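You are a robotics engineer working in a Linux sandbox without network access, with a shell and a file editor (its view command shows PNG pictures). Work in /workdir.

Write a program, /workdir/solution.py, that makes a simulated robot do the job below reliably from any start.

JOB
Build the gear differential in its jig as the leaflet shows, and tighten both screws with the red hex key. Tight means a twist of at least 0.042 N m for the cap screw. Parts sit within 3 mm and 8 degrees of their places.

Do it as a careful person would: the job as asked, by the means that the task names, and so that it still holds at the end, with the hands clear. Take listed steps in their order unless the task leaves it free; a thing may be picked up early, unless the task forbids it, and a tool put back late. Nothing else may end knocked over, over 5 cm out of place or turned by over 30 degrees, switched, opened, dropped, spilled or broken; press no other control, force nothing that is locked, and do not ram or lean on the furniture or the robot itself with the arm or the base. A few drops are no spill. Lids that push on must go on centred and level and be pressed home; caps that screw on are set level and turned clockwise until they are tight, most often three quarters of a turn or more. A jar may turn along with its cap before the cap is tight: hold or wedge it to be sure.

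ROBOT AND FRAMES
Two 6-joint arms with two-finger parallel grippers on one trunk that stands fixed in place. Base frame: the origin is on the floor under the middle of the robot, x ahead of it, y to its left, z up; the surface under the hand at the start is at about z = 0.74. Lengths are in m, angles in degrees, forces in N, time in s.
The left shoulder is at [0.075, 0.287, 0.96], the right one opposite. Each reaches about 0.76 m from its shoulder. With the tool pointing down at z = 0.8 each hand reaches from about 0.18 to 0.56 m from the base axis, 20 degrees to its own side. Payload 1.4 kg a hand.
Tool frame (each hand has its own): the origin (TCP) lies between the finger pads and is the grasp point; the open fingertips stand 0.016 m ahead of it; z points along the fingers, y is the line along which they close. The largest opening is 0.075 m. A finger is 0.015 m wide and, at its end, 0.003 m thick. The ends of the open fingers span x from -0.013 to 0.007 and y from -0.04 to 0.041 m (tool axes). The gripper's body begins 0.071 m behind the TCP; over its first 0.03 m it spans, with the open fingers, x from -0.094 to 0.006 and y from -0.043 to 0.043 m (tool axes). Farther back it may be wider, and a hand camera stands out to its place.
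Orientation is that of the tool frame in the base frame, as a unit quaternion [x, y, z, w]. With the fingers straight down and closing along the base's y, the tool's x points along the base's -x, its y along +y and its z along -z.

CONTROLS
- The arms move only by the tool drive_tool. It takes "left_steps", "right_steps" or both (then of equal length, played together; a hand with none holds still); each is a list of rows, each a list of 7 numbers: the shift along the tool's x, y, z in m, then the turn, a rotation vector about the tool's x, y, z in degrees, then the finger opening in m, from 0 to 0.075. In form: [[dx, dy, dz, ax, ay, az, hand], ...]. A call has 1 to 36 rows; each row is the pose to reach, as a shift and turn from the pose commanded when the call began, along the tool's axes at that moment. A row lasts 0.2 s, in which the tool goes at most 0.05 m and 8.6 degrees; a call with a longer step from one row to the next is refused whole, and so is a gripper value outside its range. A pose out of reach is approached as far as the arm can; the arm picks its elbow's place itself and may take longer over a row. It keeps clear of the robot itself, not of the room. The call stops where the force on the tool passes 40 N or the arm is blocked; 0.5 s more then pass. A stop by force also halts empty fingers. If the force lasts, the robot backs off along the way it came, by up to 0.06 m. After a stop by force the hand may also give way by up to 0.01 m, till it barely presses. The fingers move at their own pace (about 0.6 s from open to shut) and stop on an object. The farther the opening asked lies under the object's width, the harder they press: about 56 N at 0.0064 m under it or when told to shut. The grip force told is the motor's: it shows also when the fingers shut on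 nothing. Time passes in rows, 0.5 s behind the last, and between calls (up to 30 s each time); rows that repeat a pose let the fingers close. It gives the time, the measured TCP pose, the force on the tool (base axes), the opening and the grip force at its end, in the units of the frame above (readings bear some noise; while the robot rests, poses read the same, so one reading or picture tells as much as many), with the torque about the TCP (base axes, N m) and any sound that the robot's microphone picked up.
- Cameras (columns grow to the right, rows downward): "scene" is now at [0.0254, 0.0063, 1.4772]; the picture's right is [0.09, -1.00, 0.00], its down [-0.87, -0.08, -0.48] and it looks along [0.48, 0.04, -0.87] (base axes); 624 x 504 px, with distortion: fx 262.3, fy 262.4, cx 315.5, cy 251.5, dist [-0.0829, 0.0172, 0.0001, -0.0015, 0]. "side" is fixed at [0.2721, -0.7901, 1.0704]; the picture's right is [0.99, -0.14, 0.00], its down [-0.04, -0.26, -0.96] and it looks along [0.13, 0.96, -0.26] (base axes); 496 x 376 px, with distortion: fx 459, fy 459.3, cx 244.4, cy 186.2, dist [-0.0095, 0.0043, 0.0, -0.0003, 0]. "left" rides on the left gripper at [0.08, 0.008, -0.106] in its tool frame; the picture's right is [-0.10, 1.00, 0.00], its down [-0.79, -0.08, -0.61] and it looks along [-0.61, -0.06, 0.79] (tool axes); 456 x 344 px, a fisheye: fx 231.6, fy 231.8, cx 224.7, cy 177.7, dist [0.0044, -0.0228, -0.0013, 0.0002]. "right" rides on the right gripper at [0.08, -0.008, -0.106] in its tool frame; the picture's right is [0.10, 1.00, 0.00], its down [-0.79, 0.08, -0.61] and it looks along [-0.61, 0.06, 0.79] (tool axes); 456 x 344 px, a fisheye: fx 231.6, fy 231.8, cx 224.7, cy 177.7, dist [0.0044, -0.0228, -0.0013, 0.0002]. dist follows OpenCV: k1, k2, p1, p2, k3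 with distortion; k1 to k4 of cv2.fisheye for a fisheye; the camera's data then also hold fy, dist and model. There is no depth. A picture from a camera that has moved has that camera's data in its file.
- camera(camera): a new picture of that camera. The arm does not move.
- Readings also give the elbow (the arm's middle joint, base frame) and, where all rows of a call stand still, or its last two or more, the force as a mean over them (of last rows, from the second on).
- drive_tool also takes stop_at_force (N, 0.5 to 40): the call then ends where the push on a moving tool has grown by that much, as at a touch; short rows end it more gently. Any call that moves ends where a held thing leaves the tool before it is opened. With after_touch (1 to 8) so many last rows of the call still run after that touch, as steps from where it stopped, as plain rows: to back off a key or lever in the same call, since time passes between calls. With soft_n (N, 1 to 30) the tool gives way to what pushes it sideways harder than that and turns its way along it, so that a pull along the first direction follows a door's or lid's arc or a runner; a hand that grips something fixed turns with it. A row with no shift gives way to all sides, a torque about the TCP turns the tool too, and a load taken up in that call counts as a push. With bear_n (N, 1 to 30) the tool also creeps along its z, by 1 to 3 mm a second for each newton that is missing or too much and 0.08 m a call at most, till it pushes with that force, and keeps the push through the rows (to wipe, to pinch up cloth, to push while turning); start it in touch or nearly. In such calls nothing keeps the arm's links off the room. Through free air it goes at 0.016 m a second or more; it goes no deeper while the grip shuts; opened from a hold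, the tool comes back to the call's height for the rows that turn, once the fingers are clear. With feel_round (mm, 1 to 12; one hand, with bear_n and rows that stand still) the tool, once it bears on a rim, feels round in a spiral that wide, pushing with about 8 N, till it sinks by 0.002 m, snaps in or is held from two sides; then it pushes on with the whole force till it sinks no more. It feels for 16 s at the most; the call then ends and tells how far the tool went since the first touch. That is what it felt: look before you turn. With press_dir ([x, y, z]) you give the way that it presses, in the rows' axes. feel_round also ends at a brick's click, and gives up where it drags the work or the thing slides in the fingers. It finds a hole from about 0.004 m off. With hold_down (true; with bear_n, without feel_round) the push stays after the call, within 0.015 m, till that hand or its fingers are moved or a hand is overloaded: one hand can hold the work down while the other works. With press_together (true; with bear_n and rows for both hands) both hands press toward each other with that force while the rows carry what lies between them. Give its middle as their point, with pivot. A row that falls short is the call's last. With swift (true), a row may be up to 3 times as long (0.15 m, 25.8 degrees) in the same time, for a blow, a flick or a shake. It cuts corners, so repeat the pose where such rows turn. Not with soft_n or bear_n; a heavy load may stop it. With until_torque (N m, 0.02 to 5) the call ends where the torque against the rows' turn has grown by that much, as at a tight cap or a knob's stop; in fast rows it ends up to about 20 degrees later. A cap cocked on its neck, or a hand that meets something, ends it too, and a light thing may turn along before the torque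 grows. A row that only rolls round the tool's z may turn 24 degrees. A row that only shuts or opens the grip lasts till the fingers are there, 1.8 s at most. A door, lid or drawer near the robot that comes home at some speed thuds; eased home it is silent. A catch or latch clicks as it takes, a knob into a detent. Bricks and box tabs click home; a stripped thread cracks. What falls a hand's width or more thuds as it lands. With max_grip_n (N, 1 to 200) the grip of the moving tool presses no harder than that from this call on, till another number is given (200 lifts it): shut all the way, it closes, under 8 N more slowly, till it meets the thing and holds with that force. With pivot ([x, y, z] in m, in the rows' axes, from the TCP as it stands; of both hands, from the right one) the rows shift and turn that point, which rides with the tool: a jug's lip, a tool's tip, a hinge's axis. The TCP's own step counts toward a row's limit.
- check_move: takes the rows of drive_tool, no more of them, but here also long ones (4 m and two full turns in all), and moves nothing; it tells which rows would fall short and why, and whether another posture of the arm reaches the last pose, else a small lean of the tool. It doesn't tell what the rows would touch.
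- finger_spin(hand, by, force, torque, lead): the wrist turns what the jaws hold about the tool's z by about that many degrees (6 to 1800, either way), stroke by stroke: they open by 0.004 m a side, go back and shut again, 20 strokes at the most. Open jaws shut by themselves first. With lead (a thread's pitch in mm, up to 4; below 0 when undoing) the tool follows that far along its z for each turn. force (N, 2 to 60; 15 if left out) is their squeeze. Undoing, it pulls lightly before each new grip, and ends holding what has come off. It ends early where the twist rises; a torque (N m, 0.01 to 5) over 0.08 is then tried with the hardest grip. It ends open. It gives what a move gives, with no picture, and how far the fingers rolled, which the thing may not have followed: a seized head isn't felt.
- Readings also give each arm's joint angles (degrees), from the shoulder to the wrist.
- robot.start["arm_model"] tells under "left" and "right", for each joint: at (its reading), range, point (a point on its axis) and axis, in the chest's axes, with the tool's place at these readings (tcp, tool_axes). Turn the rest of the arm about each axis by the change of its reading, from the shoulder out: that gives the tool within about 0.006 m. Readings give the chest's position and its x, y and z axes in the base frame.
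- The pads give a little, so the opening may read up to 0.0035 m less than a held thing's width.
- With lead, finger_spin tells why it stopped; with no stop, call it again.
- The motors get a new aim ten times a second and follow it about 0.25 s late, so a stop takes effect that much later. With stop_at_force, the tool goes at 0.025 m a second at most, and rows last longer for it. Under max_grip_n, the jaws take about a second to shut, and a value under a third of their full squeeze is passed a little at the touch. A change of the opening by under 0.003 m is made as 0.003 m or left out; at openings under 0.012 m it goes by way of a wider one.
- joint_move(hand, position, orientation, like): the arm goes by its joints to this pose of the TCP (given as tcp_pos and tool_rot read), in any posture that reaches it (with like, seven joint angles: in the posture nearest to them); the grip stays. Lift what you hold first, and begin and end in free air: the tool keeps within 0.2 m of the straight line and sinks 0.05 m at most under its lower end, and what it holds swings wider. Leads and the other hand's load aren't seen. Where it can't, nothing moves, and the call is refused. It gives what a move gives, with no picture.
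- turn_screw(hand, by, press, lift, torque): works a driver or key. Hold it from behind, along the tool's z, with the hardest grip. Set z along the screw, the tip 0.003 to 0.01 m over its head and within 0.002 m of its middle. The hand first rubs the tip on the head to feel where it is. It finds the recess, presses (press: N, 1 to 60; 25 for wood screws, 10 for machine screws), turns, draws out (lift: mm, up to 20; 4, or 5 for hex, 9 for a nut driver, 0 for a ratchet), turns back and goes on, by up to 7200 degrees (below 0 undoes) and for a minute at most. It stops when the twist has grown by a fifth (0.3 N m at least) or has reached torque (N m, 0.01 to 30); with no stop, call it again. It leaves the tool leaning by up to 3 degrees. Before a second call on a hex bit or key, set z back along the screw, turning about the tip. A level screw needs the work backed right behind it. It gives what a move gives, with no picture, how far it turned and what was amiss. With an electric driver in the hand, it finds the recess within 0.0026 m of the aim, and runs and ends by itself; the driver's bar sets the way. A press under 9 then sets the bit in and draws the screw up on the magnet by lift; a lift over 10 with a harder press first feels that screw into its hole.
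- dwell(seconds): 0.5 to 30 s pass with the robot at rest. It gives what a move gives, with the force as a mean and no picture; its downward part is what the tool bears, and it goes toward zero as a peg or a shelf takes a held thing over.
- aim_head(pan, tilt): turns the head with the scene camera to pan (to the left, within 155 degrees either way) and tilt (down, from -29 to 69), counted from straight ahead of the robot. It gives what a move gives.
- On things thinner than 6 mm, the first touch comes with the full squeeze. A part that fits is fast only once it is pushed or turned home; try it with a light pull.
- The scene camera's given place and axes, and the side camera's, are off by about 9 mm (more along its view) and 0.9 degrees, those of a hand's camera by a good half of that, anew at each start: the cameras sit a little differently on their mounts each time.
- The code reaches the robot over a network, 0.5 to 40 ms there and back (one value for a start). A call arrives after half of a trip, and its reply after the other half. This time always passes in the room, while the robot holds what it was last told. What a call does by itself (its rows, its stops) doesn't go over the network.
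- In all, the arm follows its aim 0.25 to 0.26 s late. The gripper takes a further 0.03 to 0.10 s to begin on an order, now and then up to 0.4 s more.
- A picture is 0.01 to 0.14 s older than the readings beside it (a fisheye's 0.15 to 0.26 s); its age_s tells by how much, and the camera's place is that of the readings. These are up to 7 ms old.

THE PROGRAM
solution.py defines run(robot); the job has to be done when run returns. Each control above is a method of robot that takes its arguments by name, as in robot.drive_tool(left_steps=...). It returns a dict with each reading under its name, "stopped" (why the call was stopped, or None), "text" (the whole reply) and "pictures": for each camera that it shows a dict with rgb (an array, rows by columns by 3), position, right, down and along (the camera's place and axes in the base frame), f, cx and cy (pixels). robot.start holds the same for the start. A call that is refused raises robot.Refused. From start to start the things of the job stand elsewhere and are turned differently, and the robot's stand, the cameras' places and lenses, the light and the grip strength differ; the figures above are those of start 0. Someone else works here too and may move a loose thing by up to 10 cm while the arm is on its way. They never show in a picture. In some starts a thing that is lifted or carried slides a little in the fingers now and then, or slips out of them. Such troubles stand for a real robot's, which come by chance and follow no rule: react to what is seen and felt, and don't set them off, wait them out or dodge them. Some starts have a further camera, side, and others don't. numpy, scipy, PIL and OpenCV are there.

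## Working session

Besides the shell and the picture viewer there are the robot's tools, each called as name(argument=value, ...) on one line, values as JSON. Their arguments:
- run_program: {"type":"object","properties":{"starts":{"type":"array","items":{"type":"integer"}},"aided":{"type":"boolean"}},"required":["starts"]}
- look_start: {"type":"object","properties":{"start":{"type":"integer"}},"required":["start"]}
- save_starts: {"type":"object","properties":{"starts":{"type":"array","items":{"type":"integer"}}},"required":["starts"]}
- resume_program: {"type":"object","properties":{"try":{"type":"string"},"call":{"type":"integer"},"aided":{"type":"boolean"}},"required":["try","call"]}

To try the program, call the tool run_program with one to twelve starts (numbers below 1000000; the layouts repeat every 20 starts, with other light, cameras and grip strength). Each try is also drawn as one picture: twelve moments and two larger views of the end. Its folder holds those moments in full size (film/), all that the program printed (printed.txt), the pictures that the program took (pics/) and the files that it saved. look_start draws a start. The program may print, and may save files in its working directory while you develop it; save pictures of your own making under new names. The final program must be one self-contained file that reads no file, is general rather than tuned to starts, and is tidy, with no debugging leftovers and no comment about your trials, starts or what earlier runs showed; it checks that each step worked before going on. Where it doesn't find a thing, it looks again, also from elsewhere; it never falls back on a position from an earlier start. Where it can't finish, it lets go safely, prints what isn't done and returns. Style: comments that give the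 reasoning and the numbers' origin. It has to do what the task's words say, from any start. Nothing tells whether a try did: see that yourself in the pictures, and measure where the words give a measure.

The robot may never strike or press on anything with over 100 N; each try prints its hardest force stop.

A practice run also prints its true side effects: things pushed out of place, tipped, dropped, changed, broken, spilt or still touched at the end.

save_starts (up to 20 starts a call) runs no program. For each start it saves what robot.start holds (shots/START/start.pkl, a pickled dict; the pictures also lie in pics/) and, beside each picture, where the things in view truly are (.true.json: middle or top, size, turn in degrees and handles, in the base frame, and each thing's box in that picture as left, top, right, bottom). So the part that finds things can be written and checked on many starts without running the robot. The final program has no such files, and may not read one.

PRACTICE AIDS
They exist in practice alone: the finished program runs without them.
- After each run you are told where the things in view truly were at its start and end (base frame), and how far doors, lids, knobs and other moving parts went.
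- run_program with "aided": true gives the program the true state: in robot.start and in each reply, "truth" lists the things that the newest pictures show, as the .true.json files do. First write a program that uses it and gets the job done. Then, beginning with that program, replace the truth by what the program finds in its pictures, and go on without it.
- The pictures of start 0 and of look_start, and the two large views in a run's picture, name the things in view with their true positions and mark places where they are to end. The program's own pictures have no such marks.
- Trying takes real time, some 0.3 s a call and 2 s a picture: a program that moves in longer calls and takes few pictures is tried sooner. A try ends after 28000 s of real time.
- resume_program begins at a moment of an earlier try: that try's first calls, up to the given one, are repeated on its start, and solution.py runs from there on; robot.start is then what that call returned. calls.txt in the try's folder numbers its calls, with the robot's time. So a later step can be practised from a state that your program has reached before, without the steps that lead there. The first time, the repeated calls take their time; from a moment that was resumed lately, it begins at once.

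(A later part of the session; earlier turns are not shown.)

```bash
cd /workdir; cat src/a_base.py src/b_shape.py src/c_models.py
```

```text
import itertools
import math

import numpy as np
import cv2
from scipy.spatial.transform import Rotation

RAD = math.pi / 180
X, Y, Z = np.eye(3)
norm = np.linalg.norm


def unit(v):
    v = np.asarray(v, float)
    return v / (norm(v, axis=-1, keepdims=True) + 1e-12)


def rot(v):
    """Rotation matrix of a rotation vector in radians."""
    return cv2.Rodrigues(np.asarray(v, float))[0]


def rotvec(R):
    return Rotation.from_matrix(R[:3, :3]).as_rotvec()


def frame(p=(0, 0, 0), R=None):
    T = np.eye(4)
    T[:3, 3] = p
    if R is not None:
        T[:3, :3] = R
    return T


def inv(T):
    return frame(-T[:3, :3].T @ T[:3, 3], T[:3, :3].T)


def apply(T, pts):
    return np.asarray(pts, float) @ T[:3, :3].T + T[:3, 3]


def rx(a):
    c, s = math.cos(a), math.sin(a)
    return np.array([[1, 0, 0], [0, c, -s], [0, s, c]])


def ry(a):
    c, s = math.cos(a), math.sin(a)
    return np.array([[c, 0, s], [0, 1, 0], [-s, 0, c]])


def rz(a):
    c, s = math.cos(a), math.sin(a)
    return np.array([[c, -s, 0], [s, c, 0], [0, 0, 1]])


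def wrap(a, period=2 * math.pi):
    return (a + period / 2) % period - period / 2


def nudge(T, d):
    """T shifted by d[:3] and turned about its own origin by d[3:], in the outer axes."""
    return frame(T[:3, 3] + d[:3], rot(d[3:6]) @ T[:3, :3])


def gap(A, B):
    """The d for which nudge(B, d) is A."""
    return np.r_[A[:3, 3] - B[:3, 3], rotvec(A[:3, :3] @ B[:3, :3].T)]


class Chain:
    """Kinematics of one arm, with the link lengths taken from the robot's arm model.

    Joint vectors are in radians and mirrored for the left arm, so both arms share one set of
    formulas: azimuth, shoulder, elbow, wrist pitch, wrist swing (0 is straight) and roll.
    """

    def __init__(self, start, hand):
        m = start["arm_model"][hand]
        P, A = np.array(m["point"]), np.array(m["axis"])
        self.sign = np.array([1, 1, 1, 1, 1, 1] if A[0][2] > 0 else [-1, 1, 1, 1, -1, -1], float)
        self.base = np.array([P[0][0], P[0][1], P[1][2]]) + np.round(start["chest position"], 3)
        wrist = P[5] + A[5] * np.linalg.lstsq(np.c_[A[5], -A[6]], P[6] - P[5], rcond=None)[0][0]
        self.l = np.round([norm((P[1] - P[0])[:2]), norm(P[3] - P[1]), norm(P[4] - P[3]), norm(wrist - P[4])], 4)
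        self.tip = np.array(m["tool_axes"]) @ (np.array(m["tcp"]) - wrist)
        fore = P[4] - P[3]
        self.crank = (m["at"][1] + m["at"][3]) * RAD - math.atan2(norm(fore[:2]), fore[2])
        ends = np.array([self.joints(e) for e in np.array(m["range"]).T])
        self.lo, self.hi = ends.min(0), ends.max(0)

    def joints(self, reading):
        q = np.array(reading, float)[[0, 1, 3, 4, 5, 6]]
        q[4] -= 90
        return q * self.sign * RAD

    def reading(self, q):
        q = q / self.sign / RAD
        return [q[0], q[1], 0.0, q[2], q[3], q[4] + 90, q[5]]

    def links(self, q):
        """The tool's frame, and a point on and the direction of each joint's axis."""
        R1 = rz(q[0])
        out, side = R1[:, 0], R1[:, 1]
        pts = [self.base, self.base + self.l[0] * out]
        for length, a in zip(self.l[1:], (q[1], q[1] + q[2] - self.crank, q[1] + q[2] + q[3])):
            pts.append(pts[-1] + length * (math.sin(a) * out + math.cos(a) * Z))
        R4 = R1 @ ry(q[1] + q[2] + q[3])
        R = R4 @ rx(q[4]) @ rz(q[5])
        return (frame(pts[4] + R @ self.tip, R), np.array(pts + [pts[4]]),
                np.array([Z, side, side, side, R4[:, 0], R[:, 2]]))

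    def fk(self, q):
        return self.links(q)[0]

    def jacobian(self, q):
        T, pts, axes = self.links(q)
        return np.vstack([np.cross(axes, T[:3, 3] - pts).T, axes.T])

    def ik(self, T):
        """Elbow-up joints for the tool frame T (limits unchecked), or None beyond the arm's length."""
        R = T[:3, :3]
        w = T[:3, 3] - R @ self.tip - self.base
        az = math.atan2(w[1], w[0])
        S = rz(-az) @ R
        swing = -math.asin(max(-1, min(1, S[1, 2])))
        pitch = math.atan2(S[0, 2], S[2, 2]) % (2 * math.pi)
        roll = math.atan2(S[1, 0], S[1, 1])
        u = math.hypot(w[0], w[1]) - self.l[0] - self.l[3] * math.sin(pitch)
        v = w[2] - self.l[3] * math.cos(pitch)
        a, b = self.l[1:3]
        c = (u * u + v * v - a * a - b * b) / (2 * a * b)
        if abs(c) >= 1:
            return None
        bend = math.acos(c)
        q2 = math.atan2(u, v) - math.atan2(b * math.sin(bend), a + b * c)
        q3 = bend + self.crank
        return np.array([az, q2, q3, pitch - q2 - q3, swing, roll])


# ---------------------------------------------------------------------------- solid models

MM = 0.001
# Typical picture colours of an upward face, when the table's wood is scaled to WOOD.
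WOOD = (215, 183, 133)
PAINT = dict(wood=WOOD, white=(208, 208, 208), black=(28, 28, 28), dark=(58, 58, 62), finger=(55, 55, 55),
             grey=(160, 160, 164), shade=(85, 85, 90), steel=(170, 170, 172), blue=(98, 134, 168),
             navy=(35, 55, 80), orange=(235, 125, 30), rust=(185, 75, 8), hole=(70, 30, 8), brass=(190, 150, 65),
             gold=(185, 135, 35), green=(95, 175, 120), cyan=(110, 175, 205), red=(235, 65, 50))


class Cone:
    """A cylinder or frustum (mm) from z0 to z1 along the z of the frame `at`; `cut` removes material."""

    def __init__(self, paint, z0, z1, r0, r1=None, at=None, cut=False, edges=True):
        self.paint, self.cut, self.edges = paint, cut, edges
        self.z, self.r = np.array([z0, z1]) * MM, np.array([r0, r0 if r1 is None else r1]) * MM
        self.T = np.eye(4) if at is None else at
        self.slope = (self.r[1] - self.r[0]) / (self.z[1] - self.z[0])

    def distance(self, pts):
        p = (pts - self.T[:3, 3]) @ self.T[:3, :3]
        side = np.hypot(p[..., 0], p[..., 1]) - self.r[0] - self.slope * (p[..., 2] - self.z[0])
        return np.maximum(side / math.hypot(1, self.slope), np.maximum(self.z[0] - p[..., 2], p[..., 2] - self.z[1]))

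    def creases(self, step):
        for z, r in zip(self.z, self.r):
            n = 4 * max(2, round(r * math.pi / 2 / step))
            a = (np.arange(n) + 0.5) * 2 * math.pi / n
            yield (apply(self.T, np.c_[r * np.cos(a), r * np.sin(a), z + 0 * a]),
                   np.c_[-np.sin(a), np.cos(a), 0 * a] @ self.T[:3, :3].T)

    def limbs(self, eye, step):
        """Points on, and directions of, the two lines that outline the mantle as seen from `eye`."""
        e = (eye - self.T[:3, 3]) @ self.T[:3, :3]
        c = (self.r[0] + self.slope * (e[2] - self.z[0])) / (math.hypot(e[0], e[1]) + 1e-9)
        if abs(c) < 0.97:
            for s in (-1, 1):
                a = math.atan2(e[1], e[0]) + s * math.acos(c)
                yield along(*apply(self.T, np.c_[self.r * math.cos(a), self.r * math.sin(a), self.z]), step)

    def span(self, eye, rays):
        """Where the rays enter and leave."""
        o, d = (eye - self.T[:3, 3]) @ self.T[:3, :3], self.T[:3, :3].T @ rays.T
        dz = d[2] + 1e-12
        s0, s1 = (self.z[0] - o[2]) / dz, (self.z[1] - o[2]) / dz
        r, dr = self.r[0] + self.slope * (o[2] - self.z[0]), self.slope * dz
        a = d[0] ** 2 + d[1] ** 2 - dr ** 2 + 1e-14
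        b = o[0] * d[0] + o[1] * d[1] - r * dr
        disc = b * b - a * (o[0] ** 2 + o[1] ** 2 - r * r)
        root = np.sqrt(np.maximum(disc, 0))
        t0, t1 = (-b - root) / a, (-b + root) / a
        t0, t1 = np.where((a < 0) & (dr < 0), -9.0, t0), np.where((a < 0) & (dr > 0), 9.0, t1)
        return np.where(disc < 0, 9.0, np.maximum(t0, np.minimum(s0, s1))), np.minimum(t1, np.maximum(s0, s1))

    def normal(self, pts):
        p = (pts - self.T[:3, 3]) @ self.T[:3, :3]
        n = unit(p * [1, 1, 0]) - self.slope * Z
        n[p[:, 2] < self.z[0] + 1e-6], n[p[:, 2] > self.z[1] - 1e-6] = -Z, Z
        return unit(n) @ self.T[:3, :3].T


class Block:
    """A convex body with eight corners (mm): two quadrilaterals, joined corner to corner."""

    FACES = ((0, 1, 2, 3), (4, 5, 6, 7), (0, 1, 5, 4), (1, 2, 6, 5), (2, 3, 7, 6), (3, 0, 4, 7))
    EDGES = ((0, 1), (1, 2), (2, 3), (3, 0), (4, 5), (5, 6), (6, 7), (7, 4), (0, 4), (1, 5), (2, 6), (3, 7))

    def __init__(self, paint, corners, at=None, cut=False, edges=True):
        self.paint, self.cut, self.edges = paint, cut, edges
        self.v = apply(np.eye(4) if at is None else at, np.array(corners) * MM)
        f = self.v[np.array(self.FACES)]
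        n = unit(np.cross(f[:, 2] - f[:, 0], f[:, 3] - f[:, 1]) * 1e6)
        self.n = n * np.sign(((f.mean(1) - self.v.mean(0)) * n).sum(1))[:, None]
        self.d = (f.mean(1) * self.n).sum(1)

    def distance(self, pts):
        return (pts @ self.n.T - self.d).max(-1)

    def creases(self, step):
        return (along(self.v[i], self.v[j], step) for i, j in self.EDGES)

    def limbs(self, eye, step):
        return ()

    def span(self, eye, rays):
        speed = self.n @ rays.T + 1e-12
        t = (self.d - self.n @ eye)[:, None] / speed
        return np.where(speed < 0, t, -9.0).max(0), np.where(speed > 0, t, 9.0).min(0)

    def normal(self, pts):
        return self.n[(pts @ self.n.T - self.d).argmax(1)]


def along(a, b, step):
    n = max(1, round(norm(b - a) / step))
    return a + (b - a) * ((np.arange(n) + 0.5) / n)[:, None], np.tile(unit(b - a), (n, 1))


def box(paint, z0, z1, wx, wy, **more):
    return Block(paint, [(sx * wx / 2, sy * wy / 2, z) for z in (z0, z1)
                         for sx, sy in ((-1, -1), (1, -1), (1, 1), (-1, 1))], **more)


def spot(x, y, z=0, turn=0):
    """The frame at (x, y, z) mm in axes turned about z by `turn` degrees."""
    return frame(rz(turn * RAD) @ np.array([x, y, z]) * MM, rz(turn * RAD))


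class Shape:
    """Convex pieces laid over one another in order; a later piece overrides the earlier ones."""

    def __init__(self, pieces, step):
        self.pieces, self.step = pieces, step * MM
        self.solid = np.array([not p.cut for p in pieces])
        self.colour = np.array([PAINT[p.paint] for p in pieces], float)
        found = [(pts, tan, np.full(len(pts), i)) for i, p in enumerate(pieces) for pts, tan in p.creases(self.step)]
        pts, tan, owner = (np.concatenate(a) for a in zip(*found))
        hull = pts[self.solid[owner]]
        self.lo, self.hi = hull.min(0), hull.max(0)
        self.mid = (self.lo + self.hi) / 2
        self.radius = norm(hull - self.mid, axis=1).max() + self.step
        # A piece's edge is an edge of the whole only where there is both air and material round it.
        u = unit(np.cross(tan, [0.31, 0.53, 0.79]))
        v = np.cross(tan, u)
        filled = sum(self.distance(pts + 1e-4 * (math.cos(a) * u + math.sin(a) * v)) < 0 for a in np.arange(12) * 0.524)
        keep = (filled > 0) & (filled < 12) & np.array([p.edges for p in pieces])[owner]
        self.pts, self.tan, self.owner = pts[keep], tan[keep], owner[keep]
        self.skin = pts[(filled > 0) & (filled < 12)]

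    def distance(self, pts):
        """About how far the points are from the surface (negative inside)."""
        d = np.full(pts.shape[:-1], 9.0)
        for p in self.pieces:
            d = np.maximum(d, -p.distance(pts)) if p.cut else np.minimum(d, p.distance(pts))
        return d

    def outline(self, eye):
        found = [(pts, tan, np.full(len(pts), i)) for i, p in enumerate(self.pieces) if p.edges and not p.cut
                 for pts, tan in p.limbs(eye, self.step)]
        return [np.concatenate(a) for a in zip((self.pts, self.tan, self.owner), *found)]

    def cast(self, eye, rays):
        """The distance to the first surface along each ray (9 for a miss), and that surface's piece."""
        spans = np.array([p.span(eye, rays) for p in self.pieces])
        t0, t1 = spans[:, 0], spans[:, 1]
        t = np.where(t0 < t1, np.where(self.solid[:, None], t0, t1), 9.0)
        t[t < 0] = 9.0
        if not self.solid.all():
            inside, probe = np.zeros(t.shape, bool), t + 2e-6
            for j, solid in enumerate(self.solid):
                hit = (t0[j] < probe) & (probe < t1[j])
                inside = inside | hit if solid else inside & ~hit
            t[~inside] = 9.0
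        return t.min(0), t.argmin(0)

    def normals(self, pts, piece):
        n = np.zeros_like(pts)
        for i in np.unique(piece):
            n[piece == i] = self.pieces[i].normal(pts[piece == i]) * (1 if self.solid[i] else -1)
        return n


class Thing:
    """A shape at a place."""

    def __init__(self, name, shape, T=None):
        self.name, self.shape, self.T = name, shape, T

    def at(self, T):
        return Thing(self.name, self.shape, T)

    def distance(self, pts):
        return self.shape.distance((pts - self.T[:3, 3]) @ self.T[:3, :3])

    def centre(self):
        return apply(self.T, self.shape.mid)


TABLE = 0.74


def trace(things, eye, rays):
    """Depth, expected colour and index of the thing (-1 for the table) that each ray meets."""
    depth = np.where(rays[:, 2] < -0.02, (TABLE - eye[2]) / np.minimum(rays[:, 2], -0.02), 8.0)
    colour, which = np.tile(np.array(WOOD, float), (len(rays), 1)), np.full(len(rays), -1)
    for k, thing in enumerate(things):
        shape, R = thing.shape, thing.T[:3, :3]
        to = thing.centre() - eye
        near = np.flatnonzero(rays @ to > math.sqrt(to @ to - shape.radius ** 2) if norm(to) > shape.radius
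                              else np.ones(len(rays)))
        if len(near):
            o, d = (eye - thing.T[:3, 3]) @ R, rays[near] @ R
            t, piece = shape.cast(o, d)
            hit = t < depth[near]
            near, t, piece = near[hit], t[hit], piece[hit]
            # The light comes from above: walls look about two thirds as bright as tops.
            up = shape.normals(o + t[:, None] * d[hit], piece) @ R[2]
            depth[near], which[near] = t, k
            colour[near] = shape.colour[piece] * (0.68 + 0.32 * np.maximum(up, -0.5))[:, None]
    return depth, colour, which


def plate():
    return [box("black", 0, 7.8, 179, 179), box("white", 7.8, 7.85, 179, 179)]


def tube(x, y, top, outer, inner=0):
    at = spot(x, y)
    return [Cone("grey", 7.8, top, outer, at=at)] + [Cone("black", 9, top, inner, at=at, cut=True)] * (inner > 0)


def bolt_circle(paint, z0, z1, r, angles, cut=True):
    return [Cone(paint, z0, z1, r, at=spot(PITCH / MM, 0, 0, a), cut=cut) for a in angles]


def planet(turn):
    at = frame(R=rz(turn * RAD) @ ry(90 * RAD))
    return [Cone("steel", 5, 24.5, 2, at=at), Cone("gold", 8.3, 13.9, 3.1, 6.9, at=at)]


# The kit's dimensions in mm, measured in close pictures. Each part's z is its axis, upward as it is built in;
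# the jig and the boards have the base's axes when they stand square to the robot.
PITCH = 22.5 * MM  # radius of the circle of screw holes and dowels
KEY_TUBE = (55, -48)
SHAPES = {
    "jig": Shape([box("blue", 0, 15.2, 83, 118.8), box("grey", 15.2, 42.8, 42.9, 50.6),
                  box("shade", 15.2, 42.8, 20.2, 28.3, cut=True)], 2.5),
    "gear board": Shape(plate() + [box("grey", 7.8, 22.9, 31.3, 39.4, at=spot(-42.1, -42.1)),
                                   box("shade", 7.9, 22.9, 20.4, 28.6, at=spot(-42.1, -42.1), cut=True)]
                        + tube(-55.2, 55, 38.6, 8.4, 4.5) + tube(42, -38, 19.4, 5.5) + tube(0, 25, 13, 3.6), 3),
    "flange board": Shape(plate() + tube(*KEY_TUBE, 43.4, 7.9, 2.2) + tube(-8.1, -22, 22.6, 4.75, 2.4)
                          + tube(-8.1, -66, 22.6, 4.75, 2.4)
                          + [Cone("dark", 7.8, 16.5, 21.4, at=spot(-45, 45)), Cone("grey", 16.5, 19.3, 15.6, at=spot(-45, 45)),
                             Cone("dark", 7.8, 16, 13.4, at=spot(-58, -25)), Cone("shade", 16, 19.1, 8.6, at=spot(-58, -25))], 3),
    "case": Shape([box("orange", 0, 14.5, 27.6, 19.6), Cone("orange", 14.5, 38.3, 27),
                   Cone("rust", 19.5, 38.3, 17.5, cut=True), Cone("hole", 0, 19.5, 4.4, cut=True)]
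                  + [box("rust", 29.5, 38.3, 50.8, 5.2, at=spot(0, 0, 0, a), cut=True) for a in (45, 135)]
                  + bolt_circle("hole", 28, 38.3, 2.4, (0, 180)) + bolt_circle("steel", 38.3, 44, 1.75, (90, 270), False), 1.5),
    "sun": Shape([Cone("steel", 0, 1, 3, 4), Cone("steel", 1, 29.8, 4), Cone("grey", 29.8, 34.1, 14),
                  Cone("grey", 34.1, 38, 14, 7.2)], 1.2),
    "cross": Shape([box("dark", -3.6, 3.6, 10, 10)] + sum((planet(a) for a in (0, 90, 180, 270)), []), 1.2),
    "gasket": Shape([Cone("green", 0, 1.5, 27.1), Cone("green", 0, 1.5, 17.3, cut=True)]
                    + bolt_circle("hole", 0, 1.5, 2.1, (0, 90, 180, 270)), 1.5),
    "ring": Shape([Cone("dark", 0, 7.2, 28.8), Cone("dark", 7.2, 9.9, 17, 12), Cone("grey", 9.9, 21, 9.7),
                   Cone("black", 0, 21, 4.4, cut=True)] + bolt_circle("black", 0, 7.2, 2.1, (0, 90, 180, 270)), 1.5),
    "bearing": Shape([Cone("steel", 0, 8, 15.9), Cone("cyan", 7.9, 8.02, 14.9), Cone("steel", 7.9, 8.04, 11.7),
                      Cone("shade", 0, 8.04, 10.5, cut=True)], 1.2),
    "cup": Shape([Cone("brass", 0, 22, 8), Cone("hole", 12, 22, 5, cut=True), box("hole", 15, 22, 17, 4.9, cut=True)], 1),
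    "screw": Shape([Cone("black", 0, 14, 2), Cone("dark", 14, 18, 3.3)], 0.8),
    "key": Shape([Cone("steel", 0, 65, 1.75), Cone("red", 65, 78.4, 5.8), box("red", 78.4, 94, 54.5, 13.2)], 1.5),
}
# A finger's cross-sections from its tip back: tool z, back edge (x), inner and outer face (y from the gap).
FINGER = ((16, -6, 0, 2.7), (-10.3, -29.2, 0.8, 7.6), (-48.3, -62.8, 3.6, 23), (-54, -76, 3.8, 26.6))
FINGER_FRONT = 5.9


def finger_shape(opening):
    half = opening / MM / 2
    cuts = [[[(x, s * (half + y), z) for x, y in ((FINGER_FRONT, inner), (FINGER_FRONT, outer), (back, outer), (back, inner))]
             for z, back, inner, outer in FINGER] for s in (1, -1)]
    return Shape([Block("finger", c[i] + c[i + 1]) for c in cuts for i in range(3)], 1.5)


# The rest of the hand, a little oversize: slide rails, wrist motors, and the camera on its stalk.
PALM = Shape([box("finger", -101, -54, 102, 128, at=spot(-44, 0)), Cone("finger", -205, -101, 40, at=spot(-44, 0)),
              box("finger", -140, -112, 110, 30, at=spot(30, 0))], 6)
LENS = Shape([box("finger", -34, 3, 50, 50)], 6)
SHAPES["open"] = finger_shape(0.075)
```

```bash
cd /workdir; cat src/d_view.py src/e_world.py
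```

```text
# ---------------------------------------------------------------------------- pictures and fitting

class View:
    """A picture with its lens and the best known place of its camera (columns right, down, along)."""

    def __init__(self, pic):
        self.rgb = pic["rgb"]
        self.f, self.c = np.array([pic["f"], pic.get("fy", pic["f"])]), np.array([pic["cx"], pic["cy"]])
        self.k = np.array(pic.get("dist", np.zeros(5)), float)
        self.fisheye = pic.get("model") == "fisheye"
        U, _, Vt = np.linalg.svd(np.array([pic["right"], pic["down"], pic["along"]], float).T)
        self.told = frame(pic["position"], U @ Vt)
        self.T = self.told.copy()
        self.free = np.ones(self.rgb.shape[:2], np.uint8)
        self.own = []
        self.gain = np.ones(3, np.float32)
        self.cache = {}

    def bend(self, a):
        """Picture radius (in focal lengths) of a ray at the angle `a` from the optical axis."""
        k = self.k
        if self.fisheye:
            s = a * a
            return a * (1 + s * (k[0] + s * (k[1] + s * (k[2] + s * k[3]))))
        r = np.tan(np.minimum(a, 1.15))
        return r * (1 + r * r * (k[0] + r * r * k[1]))

    def project(self, pts):
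        p = (pts - self.T[:3, 3]) @ self.T[:3, :3]
        r = np.hypot(p[..., 0], p[..., 1]) + 1e-12
        return p[..., :2] * (self.bend(np.minimum(np.arctan2(r, p[..., 2]), 1.5)) / r)[..., None] * self.f + self.c

    def rays(self, px):
        m = (np.asarray(px, float) - self.c) / self.f
        r = np.hypot(m[..., 0], m[..., 1]) + 1e-12
        table = np.linspace(0, 1.5 if self.fisheye else 1.15, 300)
        a = np.interp(r, self.bend(table), table)
        return np.concatenate([m * (np.sin(a) / r)[..., None], np.cos(a)[..., None]], -1) @ self.T[:3, :3].T

    def on_plane(self, px, z):
        d = self.rays(px)
        return self.T[:3, 3] + d * ((z - self.T[2, 3]) / np.minimum(d[..., 2], -0.02))[..., None]

    def usable(self, px):
        h, w = self.free.shape
        x, y = np.rint(px[..., 0]).astype(int), np.rint(px[..., 1]).astype(int)
        return (x > 2) & (x < w - 3) & (y > 2) & (y < h - 3) & (self.free[y.clip(0, h - 1), x.clip(0, w - 1)] > 0)

    def balance(self):
        """Scales the channels so that the table looks like WOOD, whatever the light and exposure."""
        h, w = self.free.shape
        px = np.stack(np.meshgrid(np.arange(10, w - 10, 5), np.arange(5, h - 10, 5)), -1).reshape(-1, 2)
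        c = self.rgb[px[:, 1], px[:, 0]].astype(float) + 1
        warm = np.log(c[:, 0] / c[:, 2])
        wood = (warm > 0.2) & (warm < 0.9) & (c[:, 0] > 60) & (c[:, 1] > 0.7 * c[:, 0]) & self.usable(px)
        if wood.sum() > 50:
            self.gain = (WOOD / np.median(c[wood], 0)).astype(np.float32)
        self.cache = {}

    def smooth(self, blur):
        if blur not in self.cache:
            self.cache[blur] = cv2.GaussianBlur(self.rgb * self.gain, (0, 0), blur)
        return self.cache[blur]

    def sample(self, px, blur=0.6):
        grid = px.reshape(-1, px.shape[-2], 2).astype(np.float32)
        return cv2.remap(self.smooth(blur), grid, None, cv2.INTER_CUBIC if blur < 1 else cv2.INTER_LINEAR,
                         borderMode=cv2.BORDER_REPLICATE).reshape(px.shape[:-1] + (3,))


class Edges:
    """The edges of one thing that a view should show, with the colour step expected across each."""

    def __init__(self, view, thing, others=(), most=400):
        self.view, self.thing = view, thing
        eye = view.T[:3, 3]
        pts, tan, owner = thing.shape.outline(apply(inv(thing.T), eye))
        pts, tan = apply(thing.T, pts), tan @ thing.T[:3, :3].T
        px = view.project(pts)
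        way = view.project(pts + 1e-5 * tan) - px
        # An edge seen nearly end-on tells nothing.
        ok = np.flatnonzero(view.usable(px) & (norm(way, axis=1) * norm(pts - eye, axis=1) > 0.3e-5 * view.f[0]))
        if len(ok) > 2 * most:
            ok = ok[np.linspace(0, len(ok) - 1, 2 * most).astype(int)]
        pts, px, owner, n = pts[ok], px[ok], owner[ok], unit(way[ok] * 1e3)[:, ::-1] * [1, -1]
        scene = [thing] + [t for t in list(others) + view.own if t.name != thing.name]
        probes = view.rays(px[:, None] + np.array([-1.8, -0.15, 0.15, 1.8])[:, None] * n[:, None])
        depth, colour, which = (a.reshape((len(px), 4) + a.shape[1:]) for a in trace(scene, eye, probes.reshape(-1, 3)))
        step = colour[:, 2] - colour[:, 1]
        size = norm(step, axis=1)
        off = depth[:, 1:3] - norm(pts - eye, axis=1)[:, None]
        ok = (np.abs(off.min(1)) < 3.5 * MM) & (size > 25) & (which[:, 1:3] == 0).any(1)
        # Two edges closer than the lens's blur push each other's peaks apart, so they count less.
        crowd = (norm(colour[:, 0] - colour[:, 1], axis=1) + norm(colour[:, 3] - colour[:, 2], axis=1)) / (size + 1)
        self.pts, self.px, self.n, self.owner = pts[ok], px[ok], n[ok], owner[ok]
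        self.step, self.size, self.clean = unit(step[ok]), size[ok], 1 / (1 + 3 * crowd[ok] ** 2)
        self.rim = (which[ok, 1] != which[ok, 2])
        self.flow = np.stack([view.project(self.pts + 1e-5 * a) - self.px for a in np.eye(3)], -1) / 1e-5

    def motion(self, about):
        """Pixels moved (N x 2 x 6) for a shift of the thing and a turn about the point `about`."""
        return np.concatenate([self.flow, np.cross((self.pts - about)[:, None], self.flow)], -1)

    def response(self, px, blur):
        """From about -1 to 1: how well the picture shows each edge at the pixels `px` (... x N x 2)."""
        d = self.n * max(1.2, blur)
        change = self.view.sample(px + d, blur) - self.view.sample(px - d, blur)
        fit = (change * self.step).sum(-1)
        return np.tanh(fit / (0.3 * self.size + 8)) * np.abs(fit) / (norm(change, axis=-1) + 3)

    def measure(self, reach):
        """How far across each edge the picture shows it (pixels), and how much to trust that."""
        s = np.arange(-reach - 1, reach + 1.01, 0.5)
        line = self.view.sample(self.px[:, None] + s[:, None] * self.n[:, None])
        change = line[:, 2:] - line[:, :-2]
        fit = (change * self.step[:, None]).sum(-1)
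        a, b, c = fit[:, :-2], fit[:, 1:-1], fit[:, 2:]
        good = np.tanh(b / (0.15 * self.size[:, None] + 4)) * (b / (norm(change[:, 1:-1], axis=-1) + 1)) ** 2
        good = good * ((b >= a) & (b > c) & (b > 3))
        i = (good * np.exp(-0.5 * (s[2:-2] / reach) ** 2)).argmax(1)
        j = np.arange(len(i))
        a, b, c = a[j, i], b[j, i], c[j, i]
        return s[2:-2][i] + 0.25 * ((a - c) / np.minimum(a - 2 * b + c, -1e-6)).clip(-1, 1), good[j, i] * self.clean


EDGE_NOISE = 0.6  # pixels; wider than one edge point's scatter, as neighbouring points share their errors


def solve(J, r, w, info, pull, width):
    """Robust least squares for J d = r with a prior (information `info`, centred on `pull`)."""
    d = np.zeros(J.shape[1])
    for scale in (width, width, width * 0.6, width * 0.4, width * 0.25, 0, 0):
        k = w / (1 + ((r - J @ d) / max(scale, 0.5)) ** 2) ** 2 / EDGE_NOISE ** 2
        H = J.T @ (J * k[:, None]) + info
        d = np.linalg.solve(H, J.T @ (k * r) + info @ pull)
    return d, H


def search(sets, motions, cov, rounds=5, count=400):
    """The offset, within about two deviations `cov` of none, at which the edges match best."""
    rng = np.random.default_rng(0)
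    root = np.linalg.cholesky(cov)
    picks = [np.linspace(0, len(e.px) - 1, min(len(e.px), 90)).astype(int) for e in sets]
    thin = []
    for e, k in zip(sets, picks):
        t = object.__new__(Edges)
        t.view, t.px, t.n, t.step, t.size = e.view, e.px[k], e.n[k], e.step[k], e.size[k]
        thin.append(t)
    flows = [m[k] @ root for m, k in zip(motions, picks)]
    reach = math.sqrt(np.mean(np.concatenate([(f ** 2).sum((1, 2)) for f in flows])))
    best, width = np.zeros((1, len(cov))), 1.1
    for _ in range(rounds):
        z = np.r_[best, best[rng.integers(len(best), size=count)] + width * rng.standard_normal((count, len(cov)))]
        blur = min((1, 2, 3, 5, 8), key=lambda b: abs(b - 0.35 * width * reach))
        score = sum(t.response(t.px + np.moveaxis(f @ z.T, -1, 0), blur).sum(1) for t, f in zip(thin, flows))
        score = score / sum(len(k) for k in picks) - 0.004 * (z ** 2).sum(1)
        best, width = z[np.argsort(-score)[:12]], width * 0.5
    return root @ best[0]


def spread(mm, degrees):
    return np.diag(np.r_[np.broadcast_to(mm, 3) * MM, np.broadcast_to(degrees, 3) * RAD] ** 2)


def agreement(sets):
    """The share of the expected edges that the picture shows within about a pixel."""
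    total = hits = 0
    for e in sets:
        r, w = e.measure(2)
        total += e.clean.sum()
        hits += (np.minimum(w * 1.6, e.clean) * np.exp(-(r / 1.1) ** 4)).sum()
    return hits / (total + 2)


def locate_camera(view, marks, others, cov):
    """Moves the view's camera, from a guess with the covariance `cov`, to where the `marks` fit."""
    guess, info = view.T.copy(), np.linalg.inv(cov)
    wide = cov[3:, 3:].trace() + cov[:3, :3].trace() / 0.04 > 0.014 ** 2
    H, sets = info, []
    for reach in (None, 5, 3, 2) if wide else (4, 2):
        sets = [e for e in (Edges(view, t, others) for t in marks) if len(e.px) > 5]
        if not sets:
            return 0.0, cov
        motions = [-e.motion(view.T[:3, 3]) for e in sets]
        if reach is None:
            d = search(sets, motions, cov, 6, 600)
        else:
            J = np.concatenate([np.einsum("ni,nij->nj", e.n, m) for e, m in zip(sets, motions)])
            r, w = (np.concatenate(a) for a in zip(*(e.measure(reach) for e in sets)))
            d, H = solve(J, r, w, info, gap(guess, view.T), reach)
        view.T = nudge(view.T, d)
    for e in sets:
        e.px = view.project(e.pts)
    return agreement(sets), np.linalg.inv(H)


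def fit_thing(thing, views, others, cov, reaches=(None, 3, 2, 2), extra=None):
    """Moves `thing`, from a guess whose centre and turn have the covariance `cov`, to where the views show it.

    Returns the share of its edges that the views show there and the covariance that is left.
    """
    pivot = frame(thing.shape.mid)
    guess, info = thing.T @ pivot, np.linalg.inv(cov)
    H, sets = info, []
    for reach in reaches:
        sets = [e for e in (Edges(v, thing, others) for v in views) if len(e.px) > 3]
        if not sets:
            return 0.0, cov
        now = thing.T @ pivot
        motions = [e.motion(now[:3, 3]) for e in sets]
        if reach is None:
            d = search(sets, motions, cov, 4, 200)
        else:
            J = np.concatenate([np.einsum("ni,nij->nj", e.n, m) for e, m in zip(sets, motions)])
            r, w = (np.concatenate(a) for a in zip(*(e.measure(reach) for e in sets)))
            d, H = solve(J, r, w, info, gap(guess, now), reach)
        thing.T = nudge(now, d) @ inv(pivot)
    for e, m in zip(sets, motions):
        e.px = e.px + m @ d
    return agreement(sets), np.linalg.inv(H)


# ---------------------------------------------------------------------------- where things truly are

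class Arm:
    """One arm's readings, and the corrections that turn them into true places.

    The corrections are joint offsets (0-5), the shoulder's place (6-11), the camera's seat (12-17), sag under
    the arm's weight (18-21) and a slack (22-27) for the rest, which holds near the present pose only.
    """

    SLACK = np.r_[[0.8 * MM] * 3, [0.15 * RAD] * 3]
    DOUBT = np.r_[[2.5 * RAD] * 6, [10 * MM] * 3, [0.3 * RAD] * 3, 4 * MM, 3 * MM, 6 * MM, [0.35 * RAD] * 3,
                  [1.2 * RAD] * 4, SLACK]

    def __init__(self, start, name):
        self.name, self.chain, self.fix = name, Chain(start, name), np.zeros(len(self.DOUBT))
        self.opening = self.fingers = None
        self.read(start)
        self.seat = inv(self.chain.fk(self.q)) @ View(start["pictures"][name]).told

    def read(self, reply):
        told = frame(reply[self.name + "_tcp_pos"], Rotation.from_quat(reply[self.name + "_tool_rot"]).as_matrix())
        joints = self.chain.joints(reply[self.name + "_joint angles"])
        # The joint readings are rounded to 0.1 degree, 0.7 mm at the tool; the tool's place is read more finely.
        J, weight = self.chain.jacobian(joints), np.diag([1e4] * 3 + [5e2] * 3)
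        self.q = joints + np.linalg.lstsq(np.r_[weight @ J, 2e3 * np.eye(6)],
                                          np.r_[weight @ gap(told, self.chain.fk(joints)), np.zeros(6)], rcond=None)[0]
        self.force = np.array(reply[self.name + "_ft_force"])
        opening = reply[self.name + "_opening"]
        if self.opening is None or abs(opening - self.opening) > 0.15 * MM:
            self.opening, self.fingers = opening, finger_shape(opening)

    def bend(self, q, fix):
        fore = math.sin(q[1] + q[2] - self.chain.crank)
        return fix[:6] + [0, fix[18] * math.sin(q[1]) + fix[19] * fore, fix[20] * fore, fix[21] * math.sin(sum(q[1:4])), 0, 0]

    def stand(self, fix):
        return nudge(frame(self.chain.base), fix[6:12]) @ frame(-self.chain.base)

    def tool(self, q=None, fix=None):
        q, fix = self.q if q is None else q, self.fix if fix is None else fix
        return nudge(self.stand(fix) @ self.chain.fk(q + self.bend(q, fix)), fix[22:])

    def eye(self, fix=None):
        """The camera in the tool's frame."""
        return self.seat @ nudge(np.eye(4), (self.fix if fix is None else fix)[12:18])

    def joints_for(self, T, margin=3 * RAD):
        """The readings at which the tool is truly at T; None if they are not well within the arm's range."""
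        q = self.chain.ik(inv(self.stand(self.fix)) @ nudge(T, -self.fix[22:]))
        if q is None:
            return None
        q = q - self.bend(q - self.bend(q, self.fix), self.fix)
        # Near the stretched elbow small steps of the tool need large ones of the joints.
        fine = (q > self.chain.lo + margin).all() and (q < self.chain.hi - margin).all() and q[2] > self.chain.crank + 4 * margin
        return q if fine else None

    def leverage(self, about, camera=False):
        """How each correction shifts (at the point `about`) and turns what rides on the tool or on the camera."""
        def pose(fix):
            return self.tool(fix=fix) @ self.eye(fix) if camera else self.tool(fix=fix)
        T = pose(self.fix)
        steps = np.array([pose(self.fix + 1e-6 * e) for e in np.eye(len(self.fix))]) @ inv(T) - np.eye(4)
        return np.r_[(steps[:, :3] @ np.r_[about, 1]).T, steps[:, (2, 0, 1), (1, 2, 0)].T] / 1e-6

    def body(self, T=None, fingers=None):
        T = self.tool() if T is None else T
        return [Thing(self.name + " fingers", fingers or self.fingers, T), Thing(self.name + " palm", PALM, T),
                Thing(self.name + " lens", LENS, T @ self.seat)]


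class World:
    """The arms' corrections and the things' places, estimated together by a Kalman filter.

    The jig defines the frame. Every picture measures things against its camera, so what counts for a fit, the
    place of one thing against another, is known far better than the readings alone would tell.
    """

    def __init__(self, arms, names):
        self.arms, self.things, self.grips, self.slot = arms, {}, {}, {}
        n = 0
        for name, size in [(a.name, len(a.fix)) for a in arms] + [(name, 6) for name in names]:
            self.slot[name], n = slice(n, n + size), n + size
        self.P = np.zeros((n, n))
        for arm in arms:
            self.P[self.slot[arm.name], self.slot[arm.name]] = np.diag(arm.DOUBT ** 2)

    def put(self, thing, cov, arm=None):
        """Starts a thing afresh at its present place, in `arm`'s fingers if given; `cov` is in the base's axes."""
        s, turn = self.slot[thing.name], np.kron(np.eye(2), thing.T[:3, :3])
        self.P[s], self.P[:, s] = 0, 0
        self.P[s, s] = turn.T @ cov @ turn
        self.things[thing.name] = thing
        self.grips.pop(thing.name, None)
        if arm:
            self.grips[thing.name] = arm, inv(arm.tool()) @ thing.T

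    def loosen(self, thing, cov):
        s, turn = self.slot[thing.name], np.kron(np.eye(2), thing.T[:3, :3])
        self.P[s, s] += turn.T @ cov @ turn

    def forget(self, name):
        self.things.pop(name, None)
        self.grips.pop(name, None)

    def held(self, arm):
        return next((self.things[name] for name, (a, _) in self.grips.items() if a is arm), None)

    def slacken(self, arm, cov):
        s = slice(self.slot[arm.name].stop - 6, self.slot[arm.name].stop)
        self.P[s, s] += cov

    def read(self, reply):
        for arm in self.arms:
            before = arm.q
            arm.read(reply)
            way = np.abs(arm.q - before) @ [1, 1, 1, 0.6, 0.6, 0.3]
            # The slack is forgotten over some 25 degrees of joint travel, and play shows at the least movement.
            keep = math.exp(-way / (25 * RAD) - 0.02 * min(1, way / (0.7 * RAD)))
            s = slice(self.slot[arm.name].stop - 6, self.slot[arm.name].stop)
            arm.fix[22:] *= keep
            self.P[s] *= keep
            self.P[:, s] *= keep
            self.slacken(arm, np.diag(arm.SLACK ** 2) * (1 - keep ** 2))
        self.carry()

    def carry(self):
        for name, (arm, grip) in self.grips.items():
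            self.things[name].T = arm.tool() @ grip

    def correct(self, A, S, found, left):
        """Takes in that the quantity A x, of covariance S, was `found`, with the covariance `left`."""
        K = self.P @ A.T @ np.linalg.inv(S)
        self.P -= K @ (S - left) @ K.T
        x = K @ found
        for arm in self.arms:
            arm.fix += x[self.slot[arm.name]]
        for name, thing in self.things.items():
            mid = frame(thing.shape.mid)
            step = mid @ nudge(np.eye(4), x[self.slot[name]]) @ inv(mid)
            thing.T = thing.T @ step
            if name in self.grips:
                self.grips[name] = self.grips[name][0], self.grips[name][1] @ step
        self.carry()

    def leverage(self, thing, about):
        """How the state shifts (at the point `about`) and turns a thing."""
        A = np.zeros((6, len(self.P)))
        if thing.name in self.slot:
            R = thing.T[:3, :3]
            A[:, self.slot[thing.name]] = np.block([[R, np.cross(R.T, about - thing.centre()).T], [0 * R, R]])
        arm = self.grips[thing.name][0] if thing.name in self.grips else next(
            (a for a in self.arms if thing.name == a.name + " fingers"), None)
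        if arm:
            A[:, self.slot[arm.name]] = arm.leverage(about)
        return A

    def doubt(self, a, b, about):
        """The covariance of thing a's place against thing b's, at the point `about`."""
        A = self.leverage(a, about) - self.leverage(b, about)
        return A @ self.P @ A.T

    def scene(self, arm):
        """Everything that `arm`'s camera can see or that can hide something from it."""
        return list(self.things.values()) + [t for a in self.arms for t in a.body()[:1 if a is arm else 3]]

    def orient(self, arm, view, marks):
        """Finds the camera roughly from all marks at once, while its place is too vague for any single one."""
        A = np.zeros((6, len(self.P)))
        A[:, self.slot[arm.name]] = arm.leverage(view.T[:3, 3], True)
        S = A @ self.P @ A.T
        if S[3:, 3:].trace() < (0.8 * RAD) ** 2:
            return True
        if locate_camera(view, marks, self.scene(arm), S)[0] < 0.4:
            return False
        noise = spread(3, 0.6)
        self.correct(A, S + noise, gap(view.T, arm.tool() @ arm.eye()), 0 * S)
        return True

    def measure(self, arm, view, thing, need):
        """Fits one thing in a picture and takes that in if at least the share `need` of its edges shows.

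        Returns that share, or None if too little of the thing can be seen from there to tell.
        """
        view.T, scene, centre = arm.tool() @ arm.eye(), self.scene(arm), thing.centre()
        ray = centre - view.T[:3, 3]
        if unit(ray) @ view.T[:3, 2] < 0.25:
            return None
        edges = Edges(view, thing, scene)
        if edges.clean.sum() < 10:
            return None
        A = self.leverage(thing, centre)
        A[:, self.slot[arm.name]] -= arm.leverage(centre, True)
        # Blur and glare move outlines by some tenths of a pixel: that mostly looks like another distance.
        pixel, size = norm(ray) / view.f[0], 2 * edges.px.std(0).max() + 3
        S = A @ self.P @ A.T + spread(0.12 * pixel / MM, 0.25 / size / RAD)
        S[:3, :3] += np.outer(ray, ray) * (0.3 / size) ** 2
        flow = edges.motion(centre)
        vague = math.sqrt(np.einsum("nij,jk,nik->", flow, S, flow) / len(flow))
        trial = thing.at(thing.T)
        score, left = fit_thing(trial, [view], scene, S, (None, 3, 2, 2) if vague > 2 else (3, 2))
        mid = frame(thing.shape.mid)
        found = gap(trial.T @ mid, thing.T @ mid)
        self.last = found, vague, found @ np.linalg.solve(S, found)  #dev
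        if score >= need:
            self.correct(A, S, found, left)
            view.T = arm.tool() @ arm.eye()
        return score
```

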